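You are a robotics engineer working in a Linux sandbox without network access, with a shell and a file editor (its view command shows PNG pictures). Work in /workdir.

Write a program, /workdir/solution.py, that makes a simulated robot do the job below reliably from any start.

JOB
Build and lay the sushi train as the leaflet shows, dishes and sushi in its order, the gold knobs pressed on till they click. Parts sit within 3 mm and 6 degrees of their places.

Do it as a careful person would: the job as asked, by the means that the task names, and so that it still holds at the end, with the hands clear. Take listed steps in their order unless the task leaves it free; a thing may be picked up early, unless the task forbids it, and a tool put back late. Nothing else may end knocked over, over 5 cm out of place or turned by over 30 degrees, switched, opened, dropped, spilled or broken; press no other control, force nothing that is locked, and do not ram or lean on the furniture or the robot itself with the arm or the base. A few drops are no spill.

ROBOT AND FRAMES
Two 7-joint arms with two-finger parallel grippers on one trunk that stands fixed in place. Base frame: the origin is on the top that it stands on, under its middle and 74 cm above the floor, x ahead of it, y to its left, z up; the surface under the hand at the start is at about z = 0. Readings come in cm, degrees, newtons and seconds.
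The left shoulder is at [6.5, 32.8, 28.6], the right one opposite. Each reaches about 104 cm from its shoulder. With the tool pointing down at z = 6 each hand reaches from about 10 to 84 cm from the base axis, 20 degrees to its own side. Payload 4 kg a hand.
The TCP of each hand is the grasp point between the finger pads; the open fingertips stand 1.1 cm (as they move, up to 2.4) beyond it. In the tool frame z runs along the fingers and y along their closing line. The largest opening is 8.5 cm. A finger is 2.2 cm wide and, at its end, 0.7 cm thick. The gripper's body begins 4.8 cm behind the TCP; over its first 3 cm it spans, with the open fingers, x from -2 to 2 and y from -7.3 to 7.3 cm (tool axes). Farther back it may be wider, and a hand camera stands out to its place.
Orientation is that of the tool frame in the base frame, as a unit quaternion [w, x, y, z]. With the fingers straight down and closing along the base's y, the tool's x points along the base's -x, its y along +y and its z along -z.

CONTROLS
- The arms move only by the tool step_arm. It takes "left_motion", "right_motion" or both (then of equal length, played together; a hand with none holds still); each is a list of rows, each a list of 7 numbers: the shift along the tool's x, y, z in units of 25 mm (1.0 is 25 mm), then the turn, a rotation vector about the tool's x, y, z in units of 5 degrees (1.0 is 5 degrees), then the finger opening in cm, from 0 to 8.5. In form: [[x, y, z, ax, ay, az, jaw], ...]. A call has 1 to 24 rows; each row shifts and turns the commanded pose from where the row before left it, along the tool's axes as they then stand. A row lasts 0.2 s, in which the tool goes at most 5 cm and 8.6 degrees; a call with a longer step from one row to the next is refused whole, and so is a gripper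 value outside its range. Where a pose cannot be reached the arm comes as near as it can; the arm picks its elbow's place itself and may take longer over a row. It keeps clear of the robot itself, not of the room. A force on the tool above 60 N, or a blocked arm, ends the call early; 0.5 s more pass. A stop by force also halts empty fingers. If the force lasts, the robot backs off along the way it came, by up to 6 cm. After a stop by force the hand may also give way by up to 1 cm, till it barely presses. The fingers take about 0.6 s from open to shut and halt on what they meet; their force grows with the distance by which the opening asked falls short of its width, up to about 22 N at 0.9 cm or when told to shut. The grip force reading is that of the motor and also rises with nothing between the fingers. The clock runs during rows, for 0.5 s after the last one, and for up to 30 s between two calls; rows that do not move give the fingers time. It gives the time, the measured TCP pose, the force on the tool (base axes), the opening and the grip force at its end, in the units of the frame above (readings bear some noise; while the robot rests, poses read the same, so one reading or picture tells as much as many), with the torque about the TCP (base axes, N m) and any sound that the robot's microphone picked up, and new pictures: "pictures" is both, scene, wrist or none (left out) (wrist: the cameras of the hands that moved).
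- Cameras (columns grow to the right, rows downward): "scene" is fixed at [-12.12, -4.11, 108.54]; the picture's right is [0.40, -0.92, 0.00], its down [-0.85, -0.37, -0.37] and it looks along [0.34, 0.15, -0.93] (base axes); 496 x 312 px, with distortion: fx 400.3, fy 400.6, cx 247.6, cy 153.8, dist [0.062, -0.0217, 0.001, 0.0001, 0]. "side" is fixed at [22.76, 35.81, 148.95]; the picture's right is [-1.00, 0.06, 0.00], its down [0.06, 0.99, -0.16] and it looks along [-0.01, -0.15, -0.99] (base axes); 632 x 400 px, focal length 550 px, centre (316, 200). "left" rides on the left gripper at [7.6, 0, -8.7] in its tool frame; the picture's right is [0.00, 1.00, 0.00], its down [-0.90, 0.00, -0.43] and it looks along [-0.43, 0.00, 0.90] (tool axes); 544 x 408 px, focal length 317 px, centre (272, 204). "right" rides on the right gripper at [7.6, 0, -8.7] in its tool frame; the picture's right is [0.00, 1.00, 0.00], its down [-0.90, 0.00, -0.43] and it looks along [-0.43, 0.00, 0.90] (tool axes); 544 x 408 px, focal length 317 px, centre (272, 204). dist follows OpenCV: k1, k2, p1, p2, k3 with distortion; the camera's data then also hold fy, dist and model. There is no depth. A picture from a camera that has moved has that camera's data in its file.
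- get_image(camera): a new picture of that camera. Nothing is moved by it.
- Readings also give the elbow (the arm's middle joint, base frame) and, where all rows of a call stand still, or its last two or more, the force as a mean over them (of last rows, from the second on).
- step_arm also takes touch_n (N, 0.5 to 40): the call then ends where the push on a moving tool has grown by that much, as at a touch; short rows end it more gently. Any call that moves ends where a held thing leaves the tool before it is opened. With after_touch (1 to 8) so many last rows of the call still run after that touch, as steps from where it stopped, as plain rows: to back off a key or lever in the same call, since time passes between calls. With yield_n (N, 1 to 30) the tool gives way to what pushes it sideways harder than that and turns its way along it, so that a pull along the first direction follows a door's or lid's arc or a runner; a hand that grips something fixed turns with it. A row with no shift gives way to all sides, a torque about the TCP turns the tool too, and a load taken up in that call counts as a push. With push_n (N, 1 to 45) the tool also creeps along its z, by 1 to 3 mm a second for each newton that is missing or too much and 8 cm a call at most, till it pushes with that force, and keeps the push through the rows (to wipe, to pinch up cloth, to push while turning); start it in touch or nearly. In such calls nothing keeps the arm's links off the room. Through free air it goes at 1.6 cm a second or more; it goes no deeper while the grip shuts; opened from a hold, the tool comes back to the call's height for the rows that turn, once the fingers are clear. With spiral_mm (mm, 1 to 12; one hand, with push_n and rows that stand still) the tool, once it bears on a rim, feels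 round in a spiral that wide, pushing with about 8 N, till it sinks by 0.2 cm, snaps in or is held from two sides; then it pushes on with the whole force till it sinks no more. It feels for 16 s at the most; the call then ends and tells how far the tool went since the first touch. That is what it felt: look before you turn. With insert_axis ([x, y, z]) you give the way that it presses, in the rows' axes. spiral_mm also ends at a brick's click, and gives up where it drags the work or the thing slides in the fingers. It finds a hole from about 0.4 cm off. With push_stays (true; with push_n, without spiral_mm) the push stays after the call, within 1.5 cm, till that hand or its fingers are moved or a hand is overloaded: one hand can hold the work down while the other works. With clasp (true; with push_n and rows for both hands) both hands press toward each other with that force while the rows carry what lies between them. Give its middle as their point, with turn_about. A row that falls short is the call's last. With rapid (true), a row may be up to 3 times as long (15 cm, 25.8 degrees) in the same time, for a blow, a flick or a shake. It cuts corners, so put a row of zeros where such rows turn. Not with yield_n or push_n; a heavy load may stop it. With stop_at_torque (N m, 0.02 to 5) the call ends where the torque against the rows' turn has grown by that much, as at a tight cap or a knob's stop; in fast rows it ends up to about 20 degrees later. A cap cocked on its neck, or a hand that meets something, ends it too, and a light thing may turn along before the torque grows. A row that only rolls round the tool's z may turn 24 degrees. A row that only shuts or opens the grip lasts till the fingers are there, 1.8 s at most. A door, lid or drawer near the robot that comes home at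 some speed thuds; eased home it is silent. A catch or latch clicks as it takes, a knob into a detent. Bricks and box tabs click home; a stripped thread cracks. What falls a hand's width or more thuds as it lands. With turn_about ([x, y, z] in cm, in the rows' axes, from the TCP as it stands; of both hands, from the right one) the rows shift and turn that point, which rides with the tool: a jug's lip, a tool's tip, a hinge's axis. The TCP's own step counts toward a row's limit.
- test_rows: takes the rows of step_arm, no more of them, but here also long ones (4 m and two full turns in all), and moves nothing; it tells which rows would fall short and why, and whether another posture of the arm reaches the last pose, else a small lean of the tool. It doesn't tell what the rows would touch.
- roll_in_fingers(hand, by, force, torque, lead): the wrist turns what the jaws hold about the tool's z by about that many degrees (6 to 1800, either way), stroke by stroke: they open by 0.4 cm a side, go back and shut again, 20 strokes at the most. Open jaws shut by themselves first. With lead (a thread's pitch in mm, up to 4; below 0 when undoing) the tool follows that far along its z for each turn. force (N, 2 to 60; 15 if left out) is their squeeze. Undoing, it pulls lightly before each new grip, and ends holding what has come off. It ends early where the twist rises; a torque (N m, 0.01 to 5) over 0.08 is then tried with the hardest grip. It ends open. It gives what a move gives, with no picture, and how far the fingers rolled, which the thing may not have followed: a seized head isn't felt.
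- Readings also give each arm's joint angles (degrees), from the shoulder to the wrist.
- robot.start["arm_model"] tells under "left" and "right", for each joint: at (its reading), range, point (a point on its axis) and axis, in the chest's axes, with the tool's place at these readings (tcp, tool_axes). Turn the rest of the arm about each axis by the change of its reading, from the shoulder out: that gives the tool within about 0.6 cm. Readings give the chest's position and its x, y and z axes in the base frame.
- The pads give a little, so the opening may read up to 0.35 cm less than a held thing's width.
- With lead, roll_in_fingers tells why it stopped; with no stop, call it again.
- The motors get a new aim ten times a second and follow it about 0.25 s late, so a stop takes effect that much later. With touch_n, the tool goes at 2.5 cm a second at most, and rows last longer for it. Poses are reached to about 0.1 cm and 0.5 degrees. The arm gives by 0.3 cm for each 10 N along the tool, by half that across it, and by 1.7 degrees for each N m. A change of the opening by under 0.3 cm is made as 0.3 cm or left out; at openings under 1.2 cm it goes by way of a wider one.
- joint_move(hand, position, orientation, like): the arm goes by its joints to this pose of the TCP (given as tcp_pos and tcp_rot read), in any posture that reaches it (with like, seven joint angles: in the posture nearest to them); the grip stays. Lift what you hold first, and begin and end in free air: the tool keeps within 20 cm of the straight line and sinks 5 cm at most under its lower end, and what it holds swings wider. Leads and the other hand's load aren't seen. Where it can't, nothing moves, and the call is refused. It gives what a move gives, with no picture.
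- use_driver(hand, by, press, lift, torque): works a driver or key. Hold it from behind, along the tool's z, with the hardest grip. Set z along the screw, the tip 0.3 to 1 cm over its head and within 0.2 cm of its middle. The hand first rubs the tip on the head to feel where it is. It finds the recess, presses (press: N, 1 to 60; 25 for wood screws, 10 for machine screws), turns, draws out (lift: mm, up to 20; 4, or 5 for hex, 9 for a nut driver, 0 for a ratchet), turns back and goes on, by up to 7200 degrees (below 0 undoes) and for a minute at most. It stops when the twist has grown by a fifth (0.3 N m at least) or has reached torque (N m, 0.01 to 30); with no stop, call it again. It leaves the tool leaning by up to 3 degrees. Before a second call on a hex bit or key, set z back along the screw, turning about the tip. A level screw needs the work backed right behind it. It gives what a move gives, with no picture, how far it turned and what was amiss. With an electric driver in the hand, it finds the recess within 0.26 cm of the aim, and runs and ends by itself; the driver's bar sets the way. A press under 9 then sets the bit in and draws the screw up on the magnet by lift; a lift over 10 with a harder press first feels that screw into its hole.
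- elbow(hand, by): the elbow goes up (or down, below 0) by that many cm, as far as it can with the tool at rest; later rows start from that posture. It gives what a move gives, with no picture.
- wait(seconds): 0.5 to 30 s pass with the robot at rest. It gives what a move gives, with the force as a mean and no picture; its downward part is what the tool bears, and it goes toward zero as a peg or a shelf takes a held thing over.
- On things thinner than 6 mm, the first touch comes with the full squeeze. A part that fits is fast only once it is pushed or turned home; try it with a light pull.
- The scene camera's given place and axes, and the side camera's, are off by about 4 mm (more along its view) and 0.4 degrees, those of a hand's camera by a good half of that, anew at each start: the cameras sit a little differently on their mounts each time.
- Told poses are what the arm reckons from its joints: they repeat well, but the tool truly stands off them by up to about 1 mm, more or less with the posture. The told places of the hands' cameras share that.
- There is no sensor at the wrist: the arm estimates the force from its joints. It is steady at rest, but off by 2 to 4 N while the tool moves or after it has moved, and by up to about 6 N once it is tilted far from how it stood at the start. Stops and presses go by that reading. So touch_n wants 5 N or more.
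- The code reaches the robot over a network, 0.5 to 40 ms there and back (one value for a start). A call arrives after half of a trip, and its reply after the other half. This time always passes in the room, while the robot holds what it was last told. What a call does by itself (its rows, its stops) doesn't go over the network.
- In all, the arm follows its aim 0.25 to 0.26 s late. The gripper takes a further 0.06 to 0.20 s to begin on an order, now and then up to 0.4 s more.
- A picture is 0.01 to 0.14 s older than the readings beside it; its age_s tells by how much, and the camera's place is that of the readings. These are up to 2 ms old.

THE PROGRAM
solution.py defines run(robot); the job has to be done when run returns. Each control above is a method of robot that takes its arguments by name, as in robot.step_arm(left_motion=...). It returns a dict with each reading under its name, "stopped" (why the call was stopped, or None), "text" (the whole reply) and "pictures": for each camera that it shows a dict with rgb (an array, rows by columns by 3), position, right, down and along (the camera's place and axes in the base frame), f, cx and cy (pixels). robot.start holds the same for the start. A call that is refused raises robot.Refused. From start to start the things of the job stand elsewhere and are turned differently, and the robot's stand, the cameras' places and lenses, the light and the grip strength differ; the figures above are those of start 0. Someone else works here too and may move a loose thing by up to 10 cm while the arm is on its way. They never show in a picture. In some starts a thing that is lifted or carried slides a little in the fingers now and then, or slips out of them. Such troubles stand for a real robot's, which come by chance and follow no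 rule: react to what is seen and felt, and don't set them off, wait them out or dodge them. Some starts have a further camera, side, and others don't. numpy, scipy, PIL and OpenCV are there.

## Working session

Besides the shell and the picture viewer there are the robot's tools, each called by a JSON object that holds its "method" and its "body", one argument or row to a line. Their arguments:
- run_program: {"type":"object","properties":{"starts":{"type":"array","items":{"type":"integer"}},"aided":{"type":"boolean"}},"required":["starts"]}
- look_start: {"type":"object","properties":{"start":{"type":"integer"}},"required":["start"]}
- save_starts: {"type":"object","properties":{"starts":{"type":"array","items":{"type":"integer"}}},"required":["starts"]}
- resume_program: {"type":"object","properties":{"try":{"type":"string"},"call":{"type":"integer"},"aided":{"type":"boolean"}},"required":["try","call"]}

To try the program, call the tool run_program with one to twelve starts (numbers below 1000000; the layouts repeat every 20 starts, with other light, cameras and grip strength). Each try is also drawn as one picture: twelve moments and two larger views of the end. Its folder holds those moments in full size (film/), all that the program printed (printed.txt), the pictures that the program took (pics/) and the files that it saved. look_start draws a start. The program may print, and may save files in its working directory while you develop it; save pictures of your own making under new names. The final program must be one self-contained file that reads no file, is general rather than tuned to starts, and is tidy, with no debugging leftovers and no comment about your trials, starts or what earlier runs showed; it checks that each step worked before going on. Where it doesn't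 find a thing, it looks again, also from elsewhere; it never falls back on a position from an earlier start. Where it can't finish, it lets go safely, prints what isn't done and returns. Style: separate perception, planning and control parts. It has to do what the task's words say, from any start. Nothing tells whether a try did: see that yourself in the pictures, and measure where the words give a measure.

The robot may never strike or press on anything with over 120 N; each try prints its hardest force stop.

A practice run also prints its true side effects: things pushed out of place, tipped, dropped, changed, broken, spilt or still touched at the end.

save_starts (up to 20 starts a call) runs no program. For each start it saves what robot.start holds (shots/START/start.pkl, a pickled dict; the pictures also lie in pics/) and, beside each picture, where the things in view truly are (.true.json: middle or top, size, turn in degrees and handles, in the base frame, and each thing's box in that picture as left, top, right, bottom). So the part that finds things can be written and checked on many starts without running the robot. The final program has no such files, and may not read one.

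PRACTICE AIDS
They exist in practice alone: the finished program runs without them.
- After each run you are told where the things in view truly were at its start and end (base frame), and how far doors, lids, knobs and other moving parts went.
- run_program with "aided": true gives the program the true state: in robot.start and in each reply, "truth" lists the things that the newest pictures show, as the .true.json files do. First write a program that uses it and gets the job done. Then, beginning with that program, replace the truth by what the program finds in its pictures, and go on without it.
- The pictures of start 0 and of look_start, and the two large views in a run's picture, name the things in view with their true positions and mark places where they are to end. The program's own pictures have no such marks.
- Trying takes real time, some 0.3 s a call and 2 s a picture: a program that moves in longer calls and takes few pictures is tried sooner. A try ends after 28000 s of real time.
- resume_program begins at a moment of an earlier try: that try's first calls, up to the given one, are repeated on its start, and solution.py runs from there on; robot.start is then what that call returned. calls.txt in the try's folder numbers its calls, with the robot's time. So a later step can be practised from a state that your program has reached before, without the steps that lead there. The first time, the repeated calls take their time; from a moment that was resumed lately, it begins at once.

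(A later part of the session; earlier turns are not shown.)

```bash
cd /workdir && ls -la && cat build.sh && cat src/*.py
```

```text
total 72
drwxr-xr-x  9 agent agent 4096 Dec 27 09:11 .
drwxr-xr-x 22 root  root  4096 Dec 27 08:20 ..
-rw-r--r--  1 agent agent 4688 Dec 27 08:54 ba.py
-rwxr-xr-x  1 agent agent  240 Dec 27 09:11 build.sh
-rw-r--r--  1 agent agent 1129 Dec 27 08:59 dev.py
-rw-r--r--  1 agent agent 3426 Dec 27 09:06 fing.py
-rw-r--r--  1 agent agent  760 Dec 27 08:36 mont.py
drwxr-xr-x  2 agent agent 4096 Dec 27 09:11 old
drwxr-xr-x  2 agent agent 4096 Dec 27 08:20 pics
drwxr-xr-x  7 agent agent 4096 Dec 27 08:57 runs
drwxr-xr-x 42 agent agent 4096 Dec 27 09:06 shots
-rw-r--r--  1 agent agent 5551 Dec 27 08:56 solution.py
drwxr-xr-x  2 agent agent 4096 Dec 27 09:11 src
drwxr-xr-x  3 agent agent 4096 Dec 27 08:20 start0
drwxr-xr-x  2 agent agent 4096 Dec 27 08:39 v
#!/bin/bash
cd /workdir; python3 - "$@" <<'P'
import glob,sys
files=sorted(glob.glob('src/[0-9]*.py'))+sys.argv[1:]
open('solution.py','w').write('\n\n\n'.join(open(f).read().strip('\n') for f in files)+'\n')
P
python3 -c "import solution"
"""Build and lay the sushi train as its leaflet shows.

Lengths are in cm and angles in degrees; a pose is a 4 x 4 matrix in the robot's base frame.
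The parts of this file: geometry, models, perception, planning, control and the job itself.
"""
from collections import namedtuple
from functools import lru_cache
from itertools import product

import cv2
import numpy as np
from scipy.optimize import least_squares
from scipy.spatial.transform import Rotation


class Setback(Exception):
    """A step did not work out; it may be tried again after a new look."""
# ======================================================================================
# Geometry
# ======================================================================================

EX, EY, EZ = np.eye(3)


def unit(vector):
    vector = np.asarray(vector, float)
    return vector / np.maximum(np.linalg.norm(vector, axis=-1, keepdims=True), 1e-12)


def shift(x=0.0, y=0.0, z=0.0):
    """Pose(s) of a pure translation."""
    x, y, z = np.broadcast_arrays(x, y, z)
    pose = np.zeros(x.shape + (4, 4)) + np.eye(4)
    pose[..., :3, 3] = np.stack([x, y, z], -1)
    return pose


def spin(vector):
    """Pose(s) of a pure rotation by a rotation vector."""
    vector = np.asarray(vector, float)
    pose = np.zeros(vector.shape[:-1] + (4, 4)) + np.eye(4)
    matrices = Rotation.from_rotvec(np.radians(vector.reshape(-1, 3))).as_matrix()
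    pose[..., :3, :3] = matrices.reshape(vector.shape[:-1] + (3, 3))
    return pose


def turn(axis, angle):
    """Pose(s) of a rotation about the x, y or z axis."""
    angle = np.radians(angle)
    i, j = {'x': (1, 2), 'y': (2, 0), 'z': (0, 1)}[axis]
    pose = np.zeros(np.shape(angle) + (4, 4)) + np.eye(4)
    pose[..., i, i] = pose[..., j, j] = np.cos(angle)
    pose[..., j, i], pose[..., i, j] = np.sin(angle), -np.sin(angle)
    return pose


def inverse(pose):
    return np.linalg.inv(pose)


def origin(pose):
    return pose[..., :3, 3]


def moved_to(pose, point):
    pose = pose.copy()
    pose[..., :3, 3] = point
    return pose


def raised(pose, height):
    return shift(z=height) @ pose


def apply(pose, points):
    """Points (n x 3, or a single one) carried by the pose(s)."""
    points = np.asarray(points, float)
    if points.ndim == 1:
        return pose[..., :3, :3] @ points + origin(pose)
    return points @ np.swapaxes(pose[..., :3, :3], -1, -2) + origin(pose)[..., None, :]


def rotation_between(start, end):
    """Rotation vector, in the axes of start, that turns start into end."""
    return np.degrees(Rotation.from_matrix(start[:3, :3].T @ end[:3, :3]).as_rotvec())


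def distance(first, second):
    return np.linalg.norm(origin(first) - origin(second), axis=-1)


def tilt_of(pose):
    return np.degrees(np.arccos(np.clip(pose[..., 2, 2], -1, 1)))


def heading_of(vector):
    return np.degrees(np.arctan2(vector[..., 1], vector[..., 0]))


def wrap(angle, period=360.0):
    return (angle + period / 2) % period - period / 2


def circle(radius, height, count=32, centre=(0.0, 0.0)):
    angles = np.arange(count) * 2 * np.pi / count
    return np.stack([centre[0] + radius * np.cos(angles), centre[1] + radius * np.sin(angles),
                     np.full(count, float(height))], 1)


Solid = namedtuple('Solid', 'pose half radius')
Solid.__doc__ = """A box with these half sizes, grown by a radius in its x-y plane."""


def box(pose, half_x, half_y, half_z):
    return Solid(pose, np.array([half_x, half_y, half_z], float), 0.0)


def cylinder(x, y, radius, bottom, top, half_y=0.0):
    """An upright cylinder, or with half_y an oval prism."""
    return Solid(shift(x, y, (bottom + top) / 2), np.array([0, half_y, (top - bottom) / 2]), radius)


def placed(pose, solids):
    return [solid._replace(pose=pose @ solid.pose) for solid in solids]


def solid_corners(solid):
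    """Points whose convex hull is the solid."""
    corners = np.unique(np.array(list(product((-1, 1), repeat=3))) * solid.half, axis=0)
    if solid.radius:
        corners = (corners[:, None] + circle(solid.radius, 0, 24)).reshape(-1, 3)
    return apply(solid.pose, corners)


def solid_distance(solid, points):
    """Signed distance of points from the solid."""
    local = np.abs((points - origin(solid.pose)) @ solid.pose[:3, :3]) - solid.half
    x, y, z = local[..., 0], local[..., 1], local[..., 2]
    side = np.hypot(np.maximum(x, 0), np.maximum(y, 0)) + np.minimum(np.maximum(x, y), 0) - solid.radius
    return np.hypot(np.maximum(side, 0), np.maximum(z, 0)) + np.minimum(np.maximum(side, z), 0)


def clearance(solids, centres, radii=0.0, horizon=6.0):
    """Least gap, up to the horizon, between the solids and each set of spheres (... x n x 3)."""
    gap = np.full(centres.shape[:-2], horizon)
    flat = centres.reshape(-1, 3)
    low, high = flat.min(0), flat.max(0)
    reach = np.max(radii) + horizon
    for solid in solids:
        extent = np.abs(solid.pose[:3, :3]) @ (solid.half + [solid.radius, solid.radius, 0]) + reach
        if (origin(solid.pose) - extent < high).all() and (origin(solid.pose) + extent > low).all():
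            gap = np.minimum(gap, (solid_distance(solid, centres) - radii).min(-1))
    return gap
# ======================================================================================
# Models: the robot
# ======================================================================================

HANDS = ('left', 'right')
SIDE = {'left': 1, 'right': -1}
UPPER_ARM, FOREARM, WRIST_TO_TCP = 42.08, 31.43, 30.95
JOINT_LOW = np.array([-170, -120, -170, 12, -168, -112, -167])
JOINT_HIGH = np.array([170, 120, 170, 142.5, 168, 112, 167])
DOWN = turn('y', 180)
OPEN = 8.5
PAD_HALF_WIDTH, PAD_LENGTH, PAD_THICKNESS, PAD_CORNER = 1.09, 3.73, 0.65, 0.48
CAMERA_MOUNT = shift(7.56, 0, -8.65) @ turn('y', -25.5) @ turn('z', 90)
TRUNK = [cylinder(0, 0, 6.0, 0, 11), box(shift(-2.5, 0, 10), 10.5, 3.4, 2.5),
         box(shift(-13, 0, 60) @ turn('y', -15), 3.5, 3.5, 52),
         cylinder(6, 33, 6.0, 0, 33), cylinder(6, -33, 6.0, 0, 33)]


def shoulder(hand):
    return np.array([6.0, 33.0 * SIDE[hand], 28.59])


def fingertip(opening):
    """How far the fingertips stand beyond the TCP."""
    return np.sqrt(5.75 ** 2 - (opening / 2 - 0.55) ** 2) - 3.3


@lru_cache(maxsize=None)
def finger_spheres(opening):
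    """Rows of x, y, z and radius that cover the fingers and their links, in the tool frame."""
    tip, inner = fingertip(opening), opening / 2
    rows = [(x, inner + y, tip, 0.0) for x in (-1.1, 0, 1.1) for y in (0, 0.7)]
    rows += [(x, inner + 0.35, tip - z, 0.36) for x in (-0.75, 0, 0.75) for z in (0.37, 1.0, 1.7, 2.4, 3.2)]
    rows += [(0, inner + 0.7, tip - z, 0.65) for z in (1.7, 2.6, 3.5)]
    rows += [(x, inner + y, tip - z, 0.8) for x in (-1.15, 0, 1.15) for y, z in ((0.8, 4.45), (2.5, 5.1))]
    knuckle = np.array([5.5 + 0.085 * opening, -6.35 - 0.28 * opening])
    links = (knuckle, (knuckle + [inner + 2.5, tip - 5.1]) / 2, ((inner + 2.1) / 2, (tip - 12.2) / 2))
    rows += [(x, y, z, 1.1) for x in (-0.9, 0.9) for y, z in links]
    rows = np.array(rows)
    return np.vstack([rows, rows * [1, -1, 1, 1]])


HAND_BODY = np.array(
    [(x, y, -8.3, 2.0) for x in (-1.3, 1.3) for y in (-2.3, 0, 2.3)]
    + [(0, 0, -11.5, 4.0)] + [(0, 0, z, 4.7) for z in (-16, -20, -24, -28, -31)]
    + [(8.1 + x, y, -9.8 + x * 0.48, 1.55) for x in (-0.9, 0.9) for y in (-1, 1)]
    + [(5.8, 0, -12.2, 1.6)] + [(6, y, -18, 2.6) for y in (-2.3, 0, 2.3)])


def hand_spheres(opening):
    return np.vstack([finger_spheres(round(float(opening), 1)), HAND_BODY])


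def forward_kinematics(hand, joints):
    """Elbow, wrist and tool pose for joint angles (... x 7)."""
    q = np.moveaxis(np.asarray(joints, float), -1, 0)
    s = SIDE[hand]
    elbow = shift(*shoulder(hand)) @ turn('z', -s * q[0]) @ turn('y', q[1]) @ shift(z=UPPER_ARM)
    wrist = elbow @ turn('z', s * q[2]) @ turn('y', q[3]) @ shift(z=FOREARM)
    tool = wrist @ turn('z', s * q[4]) @ turn('y', q[5]) @ turn('z', s * q[6] + 180) @ shift(z=WRIST_TO_TCP)
    return origin(elbow), origin(wrist), tool


def zyz_angles(rotation, sign):
    middle = sign * np.arccos(np.clip(rotation[..., 2, 2], -1, 1))
    first = np.arctan2(sign * rotation[..., 1, 2], sign * rotation[..., 0, 2])
    last = np.arctan2(sign * rotation[..., 2, 1], -sign * rotation[..., 2, 0])
    return np.degrees([first, middle, last])


def inverse_kinematics(hand, tool, swivel):
    """Joint angles for tool pose(s), the elbow swung from its highest place by swivel; NaN if out of reach."""
    s = SIDE[hand]
    span = apply(tool, [0, 0, -WRIST_TO_TCP]) - shoulder(hand)
    length = np.linalg.norm(span, axis=-1, keepdims=True)
    cosine = (length[..., 0] ** 2 - UPPER_ARM ** 2 - FOREARM ** 2) / (2 * UPPER_ARM * FOREARM)
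    bend = np.degrees(np.arccos(np.clip(cosine, -0.999, 0.999)))
    line = span / length
    up = unit(EZ - line[..., 2:] * line)
    along = np.clip((length ** 2 + UPPER_ARM ** 2 - FOREARM ** 2) / (2 * length), -UPPER_ARM + 1, UPPER_ARM - 1e-3)
    angle = np.radians(swivel + 0.01)[..., None]
    elbow = along * line + np.sqrt(UPPER_ARM ** 2 - along ** 2) * (
        np.cos(angle) * up + np.sin(angle) * np.cross(line, up))
    z_axis = unit(elbow)
    y_axis = unit(np.cross(z_axis, span - elbow))
    upper = np.stack([np.cross(y_axis, z_axis), y_axis, z_axis], -1)
    a = zyz_angles(upper, np.where(upper[..., 2, 0] <= 0, 1, -1))
    lower = upper @ turn('y', bend)[..., :3, :3]
    b = zyz_angles(np.swapaxes(lower, -1, -2) @ (tool @ turn('z', 180))[..., :3, :3], 1)
    joints = np.stack(np.broadcast_arrays(-s * a[0], a[1], s * a[2], bend, s * b[0], b[1], s * b[2]), -1)
    joints[((joints < JOINT_LOW) | (joints > JOINT_HIGH)).any(-1)] = np.nan
    return joints


def limb_centres(hand, elbow, wrist):
    """Centres of spheres, 5 cm in radius, along the upper arm and the forearm."""
    steps = np.array([0.25, 0.45, 0.65, 0.85, 1.0])[:, None]
    elbow, wrist = elbow[..., None, :], wrist[..., None, :]
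    return np.concatenate([shoulder(hand) + steps * (elbow - shoulder(hand)),
                           elbow + steps[:-1] * (wrist - elbow)], -2)
```

```bash
cd /workdir && cat dev.py mont.py ba.py fing.py; cat old/explore_base.py old/kin.py; cat solution.py
```

```text
import pickle,json,glob,numpy as np,cv2
from mont import mont
np.set_printoptions(precision=3,suppress=True,linewidth=200)
def start(s): return pickle.load(open(f'shots/{s}/start.pkl','rb'))
def truth(s): return json.load(open(f'shots/{s%20}/pics/000_scene.true.json'))['things']
def shift(s):
    P=sorted(t['centre'] for t in truth(s) if t['name']=='sign post'); return np.array([P[0][0]-36.8,P[0][1]-24.3,0])
def proj(p,X):
    X=np.atleast_2d(X)-p['position']; z=X@p['along']; x=X@p['right']/z; y=X@p['down']/z
    if p.get('dist') is not None:
        k=p['dist']; r=x*x+y*y; g=1+k[0]*r+k[1]*r*r; x=x*g;y=y*g
    return np.stack([p['f']*x+p['cx'],p['f']*y+p['cy']],1)
def dec(p): return cv2.imdecode(np.frombuffer(p['png'],np.uint8),1)
def ortho(p,z,c,sz,k,im=None):
    xs=c[0]+sz[0]/2-(np.arange(int(sz[0]*k))+.5)/k; ys=c[1]+sz[1]/2-(np.arange(int(sz[1]*k))+.5)/k
    X=np.stack([*np.meshgrid(xs,ys,indexing='ij'),np.full((len(xs),len(ys)),z)],-1)
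    q=proj(p,X.reshape(-1,3)).reshape(len(xs),len(ys),2).astype(np.float32)-.5
    return cv2.remap(dec(p)[:,:,::-1] if im is None else im,q[...,0],q[...,1],cv2.INTER_CUBIC)
import cv2, numpy as np, sys
def mont(files, cols, scale=1.0, out='v/m.png', crop=None):
    ims=[]
    for f in files:
        im=cv2.imread(f) if isinstance(f,str) else f
        if im is None: continue
        if crop: im=im[crop[1]:crop[3],crop[0]:crop[2]]
        im=cv2.resize(im,None,fx=scale,fy=scale,interpolation=cv2.INTER_CUBIC if scale>1 else cv2.INTER_AREA)
        ims.append(im)
    h=max(i.shape[0] for i in ims); w=max(i.shape[1] for i in ims)
    rows=(len(ims)+cols-1)//cols
    M=np.zeros((rows*h,cols*w,3),np.uint8)
    for k,i in enumerate(ims):
        M[k//cols*h:k//cols*h+i.shape[0],k%cols*w:k%cols*w+i.shape[1]]=i
    cv2.imwrite(out,M)
if __name__=='__main__':
    mont(sys.argv[4:],int(sys.argv[2]),float(sys.argv[3]),sys.argv[1])
from dev import *
from scipy.optimize import least_squares
from scipy.spatial.transform import Rotation as Rot
from scipy.ndimage import map_coordinates
import sys
def circ(c,r,z,n=24):
    a=np.arange(n)*2*np.pi/n; d=np.stack([np.cos(a),np.sin(a),0*a],1)
    return np.array([c[0],c[1],z])+r*d,d
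names='x y yaw zs half rad sl sw ys zk ro ri zc co ci zr so si yf'.split()
g0=dict(x=33.75,y=5.99,yaw=-.8,zs=6.15,half=7.5,rad=5.2,sl=1.6,sw=.31,ys=7.75,zk=7.45,ro=1.0,ri=.57,zc=6.0,co=1.42,ci=1.13,zr=6.5,so=1.6,si=1.25,yf=6)
def model(g):
    P=[];N=[];K=[]
    sl=[((s*g['rad'],(i-7.5)*g['half']/7.5),np.array([s,0.])) for s in(-1,1) for i in range(16)]
    for s in(-1,1):
        for k in range(1,16):
            a=np.radians(11.25*k); d=np.array([np.cos(a),s*np.sin(a)]); sl.append((np.array([0,s*g['half']])+g['rad']*d,d))
    seats=[(0,g['half']+g['rad']),(0,-g['half']-g['rad']),(-g['rad'],0),(-g['rad'],g['yf']),(-g['rad'],-g['yf'])]
    s0=np.array([(0,12.7),(0,-12.7),(-5.2,0),(-5.2,6),(-5.2,-6)])
    for c,d in sl:
        if np.linalg.norm(s0-c,axis=1).min()<2.1: continue
        t=np.array([-d[1],d[0]])
        for s in(-1,1):
            for u in(-.4,.1,.6,1.1): P.append([*(c+u*d+s*g['sw']*t),g['zs']]);N.append([*(s*t),0]);K.append(0)
            for u in(-.12,.12): P.append([*(c+s*g['sl']*d+u*t),g['zs']]);N.append([*(s*d),0]);K.append(1)
    def add(c,r,z,s,k):
        p,d=circ(c,r,z); P.extend(p);N.extend(s*d);K.extend([k]*len(p))
    for s in(-1,1): add((0,s*g['ys']),g['ro'],g['zk'],1,2); add((0,s*g['ys']),g['ri'],g['zk'],-1,3)
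    add((0,0),g['co'],g['zc'],-1,4); add((0,0),g['ci'],g['zc'],1,5)
    for c in seats: add(c,g['so'],g['zr'],-1,6); add(c,g['si'],g['zr'],1,7)
    R=Rot.from_euler('z',g['yaw'],degrees=True).as_matrix()
    return np.array(P)@R.T+[g['x'],g['y'],0],np.array(N)@R.T,np.array(K)
def cam(p,c,e):
    C=np.stack([p['right'],p['down'],p['along']],1); C=Rot.from_matrix(C).as_matrix()
    pos=p['position']+C@c[:3]+e[:3]; C=Rot.from_rotvec(np.radians(e[3:])).as_matrix()@C@Rot.from_rotvec(np.radians(c[3:6])).as_matrix()
    return dict(position=pos,right=C[:,0],down=C[:,1],along=C[:,2],f=p['f']*(1+c[6]),cx=p['cx'],cy=p['cy'])
def measure(im,pc,P,N,K,w):
    T=np.cross([0,0,1],N); q=proj(pc,P); t=proj(pc,P+.01*T)-q; t/=np.linalg.norm(t,axis=1)[:,None]; n=np.stack([t[:,1],-t[:,0]],1)
    n*=np.sign(((proj(pc,P+.01*N)-q)*n).sum(1))[:,None]
    s=np.arange(-w,w+.01,.25); U=q[:,None]+s[:,None]*n[:,None]
    v=np.stack([map_coordinates(im[...,c],[U[...,1]-.5,U[...,0]-.5],order=1) for c in range(3)],-1)
    f=v.mean(-1); f[K==1]=v[K==1][...,2]; f[K>=6]=(v[...,2]/(v[...,0]+10)*-600)[K>=6]*-1
    gr=-np.gradient(f,axis=1)*4; i=gr[:,1:-1].argmax(1)+1; r=np.arange(len(i)); a,b,c=gr[r,i-1],gr[r,i],gr[r,i+1]
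    off=s[i]+.25*np.clip(.5*(a-c)/(a-2*b+c-1e-9),-.5,.5)
    ok=(b>8)&(i>1)&(i<len(s)-2)&(q>4).all(1)&(q<[540,404]).all(1)&(f.max(1)>60)
    ok&=~((q[:,1]>245)&(np.abs(q[:,0]-272)>100))
    return q+off[:,None]*n,n,ok
if __name__=='__main__':
    L=pickle.load(open('runs/003_start0/log.pkl','rb')); L=[L[i] for i in(0,1,2,3,4,5,6,7,8,9,11,12,13)]
    ims=[cv2.GaussianBlur(dec(p).astype(float),(0,0),.6) for p in L]
    x=np.r_[[g0[k] for k in names],np.zeros(7+6*len(L))]; n0=len(names)
    for it,w in enumerate((4,4,3,2.5,2,2,1.5)):
        g=dict(zip(names,x)); P,N,K=model(g); c=x[n0:n0+7]; E=x[n0+7:].reshape(-1,6)
        M=[measure(im,cam(p,c,e),P,N,K,w) for im,p,e in zip(ims,L,E)]
        P0=P; x0=x[:n0].copy(); JP=np.stack([(model(dict(zip(names,x0+1e-3*e)))[0]-P0)*1e3 for e in np.eye(n0)],-1)
        def res(x):
            P=P0+JP@(x[:n0]-x0); c=x[n0:n0+7]; E=x[n0+7:].reshape(-1,6)
            o=[((proj(cam(p,c,e),P)-t)*n).sum(1)[ok] for p,e,(t,n,ok) in zip(L,E,M)]
            o=np.concatenate(o)
            return np.r_[o,(E/[.05,.05,.05,.1,.1,.1]).ravel()*.5,c[6]*1e4,(x[4]-7.5)*(1e3 if 'fix' in sys.argv else 0)]
        
        for _ in range(3):
            f=res(x); J=np.stack([(res(x+1e-5*e)-f)*1e5 for e in np.eye(len(x))],1); w=np.ones(len(f)); m=len(f)-6*len(L)-2; w[:m]=1/(1+(f[:m]/(.5 if it>2 else 1.5))**2)
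            x=x-np.linalg.solve(J.T@(J*w[:,None])+1e-3*np.eye(len(x)),J.T@(w*f))
    print({k:round(v,3) for k,v in zip(names,x.tolist())}); print('cam',x[n0:n0+7]); print(x[n0+7:].reshape(-1,6)); print(np.median(np.abs(f)))
    P,N,K=model(dict(zip(names,x))); o=[]
    for i in(1,5,7):
        im=cv2.resize(dec(L[i])[:,:,::-1],None,fx=3,fy=3,interpolation=cv2.INTER_CUBIC)
        for q in proj(cam(L[i],x[n0:n0+7],x[n0+7:].reshape(-1,6)[i]),P): cv2.circle(im,(int(q[0]*3*16-8),int(q[1]*3*16-8)),20,(255,0,0),-1,16,4)
        o.append(im[300:900,700:1350])
    mont(o,3,1,'v/m.png')
from dev import *
from scipy.spatial.transform import Rotation as Rot
from scipy.optimize import least_squares
from scipy.ndimage import map_coordinates
def q2R(q): return Rot.from_quat([*q[1:],q[0]]).as_matrix()
a=np.radians(25.5); C0=np.array([[0,1,0],[-np.cos(a),0,-np.sin(a)],[-np.sin(a),0,np.cos(a)]]).T
def tip(w): return 1.1+np.sqrt(5.75**2-(w/2-.55)**2)-4.4
def model(w,g):
    hw,dy,dz,th,r,ln=g; t=tip(w)+dz; y=w/2+dy; P=[];T=[];N=[]
    a=np.arctan2(7.6-hw,8.62+t)
    for s in(-1,1):
        for u in np.linspace(.2,.5,4): P.append([hw-r+r*np.sin(a),s*(y+u),t-r+r*np.cos(a)] if 0 else [hw-r+r*np.cos(a),s*(y+u),t-r+r*np.sin(a)]);T.append([0,1,0]);N.append([0,0,1])
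        for u in np.linspace(-.6,.6,7): P.append([u,s*y,t]);T.append([1,0,0]);N.append([0,-s,0])
        for u in np.linspace(.6,3.3,12): P.append([-hw,s*y,t-u]);T.append([0,0,1]);N.append([0,-s,0])
        for u in np.linspace(.4,.8,3): P.append([hw,s*(y+th),t-u]);T.append([0,0,1]);N.append([0,s,0])
        for u in np.linspace(.22,.5,4): P.append([hw,s*(y+u),t-ln]);T.append([0,1,0]);N.append([0,0,1])
    return map(np.array,(P,T,N))
def cam(c):
    C=C0@Rot.from_rotvec(np.radians(c[3:])).as_matrix(); return dict(position=np.array([7.6,0,-8.62])+c[:3],right=C[:,0],down=C[:,1],along=C[:,2],f=316.7,cx=272,cy=204)
def measure(im,pc,P,T,N,w):
    q=proj(pc,P); t=proj(pc,P+.01*T)-q; t/=np.linalg.norm(t,axis=1)[:,None]; n=np.stack([t[:,1],-t[:,0]],1)
    n*=np.sign(((proj(pc,P+.01*N)-q)*n).sum(1))[:,None]
    s=np.arange(-w,w+.01,.25); U=q[:,None]+s[:,None]*n[:,None]
    f=map_coordinates(im,[U[...,1]-.5,U[...,0]-.5],order=1)
    gr=np.gradient(f,axis=1)*4; i=gr[:,1:-1].argmax(1)+1; r=np.arange(len(i)); a,b,c=gr[r,i-1],gr[r,i],gr[r,i+1]
    off=s[i]+.25*np.clip(.5*(a-c)/(a-2*b+c-1e-9),-.5,.5)
    return q+off[:,None]*n,n,(b>.01)&(i>1)&(i<len(s)-2)

sets=[]
for s in(0,3,13):
    L=pickle.load(open(f'runs/004_start{s}/log.pkl','rb'))
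    for h in('left','right'): sets.append([dict(p,rgb=dec(p)) for p in L if p['tag']=='finger' and p['hand']==h])
for s in range(40):
    d=start(s)
    for h in('left','right'): sets.append([dict(d['pictures'][h],width=d[h+'_grip_width'])])
ims=[[cv2.GaussianBlur((p['rgb']/255.).mean(2),(0,0),.7) for p in S] for S in sets]
g=np.array([1.1,0,0,.65,.3,3.75]); C=np.zeros((len(sets),6)); SG=np.array([.2,.2,.2,.2,.2,.2])
for it,w in enumerate((14,10,6,4,3,2,2,2)):
    H=np.diag([1e4,100,100,100,10,10.]); rhs=-H@(g-[1.1,0,0,.65,.3,3.75]); keep=[];err=[]
    for k,(S,I) in enumerate(zip(sets,ims)):
        M=[measure(im,cam(C[k]),*model(p['width'],g),w) for p,im in zip(S,I)]
        def res(x): return np.concatenate([((proj(cam(x[6:]),next(model(p['width'],x[:6])))-t)*n).sum(1)*ok for p,(t,n,ok) in zip(S,M)])
        x=np.r_[g,C[k]]; f=res(x); J=np.stack([(res(x+1e-5*e)-f)*1e5 for e in np.eye(12)],1); wt=1/(1+(f/(w/5))**2)/.4**2
        A=J.T@(J*wt[:,None]); bb=-J.T@(wt*f); A[6:,6:]+=np.diag(1/SG**2); bb[6:]-=C[k]/SG**2
        Ai=np.linalg.inv(A[6:,6:]); keep.append((Ai,A[6:,:6],bb[6:])); err.append(np.median(np.abs(f)))
        if it>3 and err[-1]<.4: H+=A[:6,:6]-A[:6,6:]@Ai@A[6:,:6]; rhs+=bb[:6]-A[:6,6:]@Ai@bb[6:]
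    dg=np.linalg.solve(H,rhs); g=g+dg
    for k,(Ai,B,b) in enumerate(keep): C[k]+=Ai@(b-B@dg)
err=np.array(err); print(g); print(C[:6]); print(C[6:14]); ok=err<.4; print(ok.mean(),np.median(err)); 
print(C[6::2][ok[6::2]].mean(0),C[7::2][ok[7::2]].mean(0),C[ok].std(0))
import numpy as np, cv2, pickle
from scipy.spatial.transform import Rotation as Rot
DOWN=np.array([[-1.,0,0],[0,1,0],[0,0,-1]])
def q2R(q): return Rot.from_quat([q[1],q[2],q[3],q[0]]).as_matrix()
def Rz(d): return Rot.from_euler('z',d,degrees=True).as_matrix()
def Ry(d): return Rot.from_euler('y',d,degrees=True).as_matrix()
def Rx(d): return Rot.from_euler('x',d,degrees=True).as_matrix()
class Bot:
    def __init__(s,robot):
        s.r=robot; s.last=robot.start; s.jaw={h:min(8.5,robot.start[h+'_grip_width']) for h in('left','right')}
    def pose(s,h): return np.array(s.last[h+'_tcp_pos']), q2R(s.last[h+'_tcp_rot'])
    def rows(s,h,p,R,jaw,step=4.0,turn=8.0):
        p0,R0=s.pose(h); p=np.array(p,float)
        rv=Rot.from_matrix(R0.T@R).as_rotvec()
        n=int(max(1,np.ceil(np.linalg.norm(p-p0)/step),np.ceil(np.degrees(np.linalg.norm(rv))/turn)))
        out=[];Rc=R0
        for i in range(n):
            out.append([*(Rc.T@(p-p0)/n/2.5),*(np.degrees(rv)/n/5),jaw]); Rc=Rc@Rot.from_rotvec(rv/n).as_matrix()
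        return [[float(x) for x in r] for r in out]
    def go(s,h,p,R=None,jaw=None,step=4.0,pics=None,hold=0,**kw):
        if R is None: R=s.pose(h)[1]
        if jaw is not None: s.jaw[h]=jaw
        rows=s.rows(h,p,R,s.jaw[h],step)+[[0,0,0,0,0,0,s.jaw[h]]]*hold
        while rows:
            k=dict(kw)
            if pics and len(rows)<=24: k['pictures']=pics
            s.last=s.r.step_arm(**{h+'_motion':rows[:24]},**k); rows=rows[24:]
            if s.last['stopped']: print('STOP',s.last['stopped']); break
        print(h,np.round(p,2),'->',s.last[h+'_tcp_pos'],s.last[h+'_tcp_rot'],s.last[h+'_contact_force'],s.last[h+'_grip_width'],s.last['clock'])
        return s.last
    def look(s,h,target,dist,R,jaw=None):
        along=R@np.array([-.43,0,.903]); cam=np.array(target)-dist*along
        return s.go(h,cam-R@np.array([7.6,0,-8.7]),R,jaw=jaw,pics='wrist')
LOG=[]
def keep(b,h,tag):
    r=b.last; p=dict(r['pictures'][h]); p['png']=cv2.imencode('.png',p.pop('rgb'))[1].tobytes()
    p.update(tag=tag,hand=h,tcp=np.array(r[h+'_tcp_pos']),quat=np.array(r[h+'_tcp_rot']),width=r[h+'_grip_width'],truth=r.get('truth'),joints=r[h+'_joint angles'])
    LOG.append(p); pickle.dump(LOG,open('log.pkl','wb'))
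SHOULDER={'left':np.array([6,33,28.59]),'right':np.array([6,-33,28.59])}
L1,L2,L3=42.08,31.43,30.95
LIM=np.array([[-175,175],[-126,126],[-175,175],[2,145],[-175,175],[-117,117],[-175,175]])
def zyz(M,sg):
    b=sg*np.arccos(np.clip(M[2,2],-1,1)); a=np.arctan2(sg*M[1,2],sg*M[0,2]); c=np.arctan2(sg*M[2,1],-sg*M[2,0]); return np.degrees([a,b,c])
def ik(h,p,R,sw):
    s=1 if h=='right' else -1; S=SHOULDER[h]; W=np.array(p)-L3*R[:,2]; d=np.linalg.norm(W-S); c=(d*d-L1*L1-L2*L2)/(2*L1*L2)
    if abs(c)>1: return None
    q4=np.degrees(np.arccos(c)); n=(W-S)/d; up=np.array([0,0,1.])-n[2]*n; up/=np.linalg.norm(up); a=(d*d+L1*L1-L2*L2)/(2*d)
    E=S+a*n+np.sqrt(L1*L1-a*a)*(np.cos(np.radians(sw))*up+np.sin(np.radians(sw))*np.cross(n,up))
    z=(E-S)/L1; y=np.cross(z,W-E); y/=np.linalg.norm(y); R3=np.stack([np.cross(y,z),y,z],1)
    A=min((zyz(R3,g) for g in(1,-1)),key=lambda v:abs(v[2])); B=zyz((R3@Ry(q4)).T@R@Rz(180),1)
    return np.array([s*A[0],A[1],-s*A[2],q4,-s*B[0],B[1],-s*B[2]])
def R2q(R):
    q=Rot.from_matrix(R).as_quat(); return [float(q[3]),*map(float,q[:3])]
def jmove(b,h,p,R):
    best=None
    for sw in (0.1,10,-10,20,-20,30,-30):
        q=ik(h,p,R,sw)
        if q is not None and (q>LIM[:,0]+2).all() and (q<LIM[:,1]-[5,5,5,2,5,5,8]).all() and q[6]>-167: best=q;break
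    if best is None: print('noik',h,p); return False
    t=b.last['clock']
    try: b.last=b.r.joint_move(hand=h,position=[float(x) for x in p],orientation=R2q(R),like=[float(x) for x in best])
    except b.r.Refused as e: print('REFUSED',h,np.round(p,1),best.round(),e); return False
    print('jm',h,np.round(p,2),b.last[h+'_tcp_pos'],best.round(),np.round(b.last[h+'_joint angles']),round(b.last['clock']-t,1),b.last['stopped'])
    return True
import numpy as np, cv2, pickle
from scipy.spatial.transform import Rotation as Rot
DOWN=np.array([[-1.,0,0],[0,1,0],[0,0,-1]])
def q2R(q): return Rot.from_quat([q[1],q[2],q[3],q[0]]).as_matrix()
def Rz(d): return Rot.from_euler('z',d,degrees=True).as_matrix()
def Ry(d): return Rot.from_euler('y',d,degrees=True).as_matrix()
def Rx(d): return Rot.from_euler('x',d,degrees=True).as_matrix()
class Bot:
    def __init__(s,robot):
        s.r=robot; s.last=robot.start; s.jaw={h:min(8.5,robot.start[h+'_grip_width']) for h in('left','right')}
    def pose(s,h): return np.array(s.last[h+'_tcp_pos']), q2R(s.last[h+'_tcp_rot'])
    def rows(s,h,p,R,jaw,step=4.0,turn=8.0):
        p0,R0=s.pose(h); p=np.array(p,float)
        rv=Rot.from_matrix(R0.T@R).as_rotvec()
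        n=int(max(1,np.ceil(np.linalg.norm(p-p0)/step),np.ceil(np.degrees(np.linalg.norm(rv))/turn)))
        out=[];Rc=R0
        for i in range(n):
            out.append([*(Rc.T@(p-p0)/n/2.5),*(np.degrees(rv)/n/5),jaw]); Rc=Rc@Rot.from_rotvec(rv/n).as_matrix()
        return [[float(x) for x in r] for r in out]
    def go(s,h,p,R=None,jaw=None,step=4.0,pics=None,hold=0,**kw):
        if R is None: R=s.pose(h)[1]
        if jaw is not None: s.jaw[h]=jaw
        rows=s.rows(h,p,R,s.jaw[h],step)+[[0,0,0,0,0,0,s.jaw[h]]]*hold
        while rows:
            k=dict(kw)
            if pics and len(rows)<=24: k['pictures']=pics
            s.last=s.r.step_arm(**{h+'_motion':rows[:24]},**k); rows=rows[24:]
            if s.last['stopped']: print('STOP',s.last['stopped']); break
        print(h,np.round(p,2),'->',s.last[h+'_tcp_pos'],s.last[h+'_tcp_rot'],s.last[h+'_contact_force'],s.last[h+'_grip_width'],s.last['clock'])
        return s.last
    def look(s,h,target,dist,R,jaw=None):
        along=R@np.array([-.43,0,.903]); cam=np.array(target)-dist*along
        return s.go(h,cam-R@np.array([7.6,0,-8.7]),R,jaw=jaw,pics='wrist')
LOG=[]
def keep(b,h,tag):
    r=b.last; p=dict(r['pictures'][h]); p['png']=cv2.imencode('.png',p.pop('rgb'))[1].tobytes()
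    p.update(tag=tag,hand=h,tcp=np.array(r[h+'_tcp_pos']),quat=np.array(r[h+'_tcp_rot']),width=r[h+'_grip_width'],truth=r.get('truth'),joints=r[h+'_joint angles'])
    LOG.append(p); pickle.dump(LOG,open('log.pkl','wb'))
SHOULDER={'left':np.array([6,33,28.59]),'right':np.array([6,-33,28.59])}
L1,L2,L3=42.08,31.43,30.95
LIM=np.array([[-175,175],[-126,126],[-175,175],[2,145],[-175,175],[-117,117],[-175,175]])
def zyz(M,sg):
    b=sg*np.arccos(np.clip(M[2,2],-1,1)); a=np.arctan2(sg*M[1,2],sg*M[0,2]); c=np.arctan2(sg*M[2,1],-sg*M[2,0]); return np.degrees([a,b,c])
def ik(h,p,R,sw):
    s=1 if h=='right' else -1; S=SHOULDER[h]; W=np.array(p)-L3*R[:,2]; d=np.linalg.norm(W-S); c=(d*d-L1*L1-L2*L2)/(2*L1*L2)
    if abs(c)>1: return None
    q4=np.degrees(np.arccos(c)); n=(W-S)/d; up=np.array([0,0,1.])-n[2]*n; up/=np.linalg.norm(up); a=(d*d+L1*L1-L2*L2)/(2*d)
    E=S+a*n+np.sqrt(L1*L1-a*a)*(np.cos(np.radians(sw))*up+np.sin(np.radians(sw))*np.cross(n,up))
    z=(E-S)/L1; y=np.cross(z,W-E); y/=np.linalg.norm(y); R3=np.stack([np.cross(y,z),y,z],1)
    A=min((zyz(R3,g) for g in(1,-1)),key=lambda v:abs(v[2])); B=zyz((R3@Ry(q4)).T@R@Rz(180),1)
    return np.array([s*A[0],A[1],-s*A[2],q4,-s*B[0],B[1],-s*B[2]])
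def R2q(R):
    q=Rot.from_matrix(R).as_quat(); return [float(q[3]),*map(float,q[:3])]
def jmove(b,h,p,R):
    best=None
    for sw in (0.1,10,-10,20,-20,30,-30):
        q=ik(h,p,R,sw)
        if q is not None and (q>LIM[:,0]+2).all() and (q<LIM[:,1]-[5,5,5,2,5,5,8]).all() and q[6]>-167: best=q;break
    if best is None: print('noik',h,p); return False
    t=b.last['clock']
    try: b.last=b.r.joint_move(hand=h,position=[float(x) for x in p],orientation=R2q(R),like=[float(x) for x in best])
    except b.r.Refused as e: print('REFUSED',h,np.round(p,1),best.round(),e); return False
    print('jm',h,np.round(p,2),b.last[h+'_tcp_pos'],best.round(),np.round(b.last[h+'_joint angles']),round(b.last['clock']-t,1),b.last['stopped'])
    return True
import time
def run(robot):
    b=Bot(robot); P=sorted(t['centre'] for t in robot.start['truth'] if t['name']=='sign post'); o=np.array([P[0][0]-36.8,P[0][1]-24.3,0])
    def look(h,t,d,yaw,pitch,tag):
        R=Rz(yaw)@Ry(pitch)@DOWN; p=np.array(t)+o-d*(R@[-.43,0,.903])-R@[7.6,0,-8.7]
        if jmove(b,h,p,R):
            r=robot.get_image(camera=h); 
            if not LOG: print(r['text'],r.keys())
            b.last=dict(b.last,pictures=r['pictures'],truth=r.get('truth')); keep(b,h,tag)
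    t0=time.time()
    look('left',[38,33,1],32,180,25,'survey')
    look('right',[33,-5,6],27,0,25,'survey')
    look('right',[43,-12,1],32,0,25,'survey')
    look('right',[42,-36,1],32,180,25,'survey')
    look('right',[24,-36,1],32,180,0,'survey')
    look('left',[22,28,1],32,180,0,'survey')
    look('left',[24,0,1],32,180,10,'survey')
    look('left',[44,10,1],32,180,25,'survey')
    look('left',[44,28,2],24,180,25,'survey')
    look('left',[44,28,2],26,90,0,'survey')
    for h,y in(('left',47),('right',-54)):
        jmove(b,h,np.array([42,y,16])+o,Rz(180)@DOWN)
        for w in (8.5,4.5,2.0):
            b.go(h,b.pose(h)[0],jaw=w,hold=4,pics='wrist'); keep(b,h,'finger')
    if abs(o[1]-10)<1:
      for w in (0,1.3,3.6,5.5,8.5):
        b.go('right',np.array([42,-54,3.5])+o,jaw=w,hold=3)
        b.go('right',np.array([42,-54,0])+o,step=0.2,touch_n=6)
        r=robot.wait(seconds=0.5); print('touch',w,r['right_tcp_pos'],r['right_contact_force'],r['right_grip_width']); b.last=r
      b.go('right',np.array([42,-54,16])+o)
    print(time.time()-t0)
```

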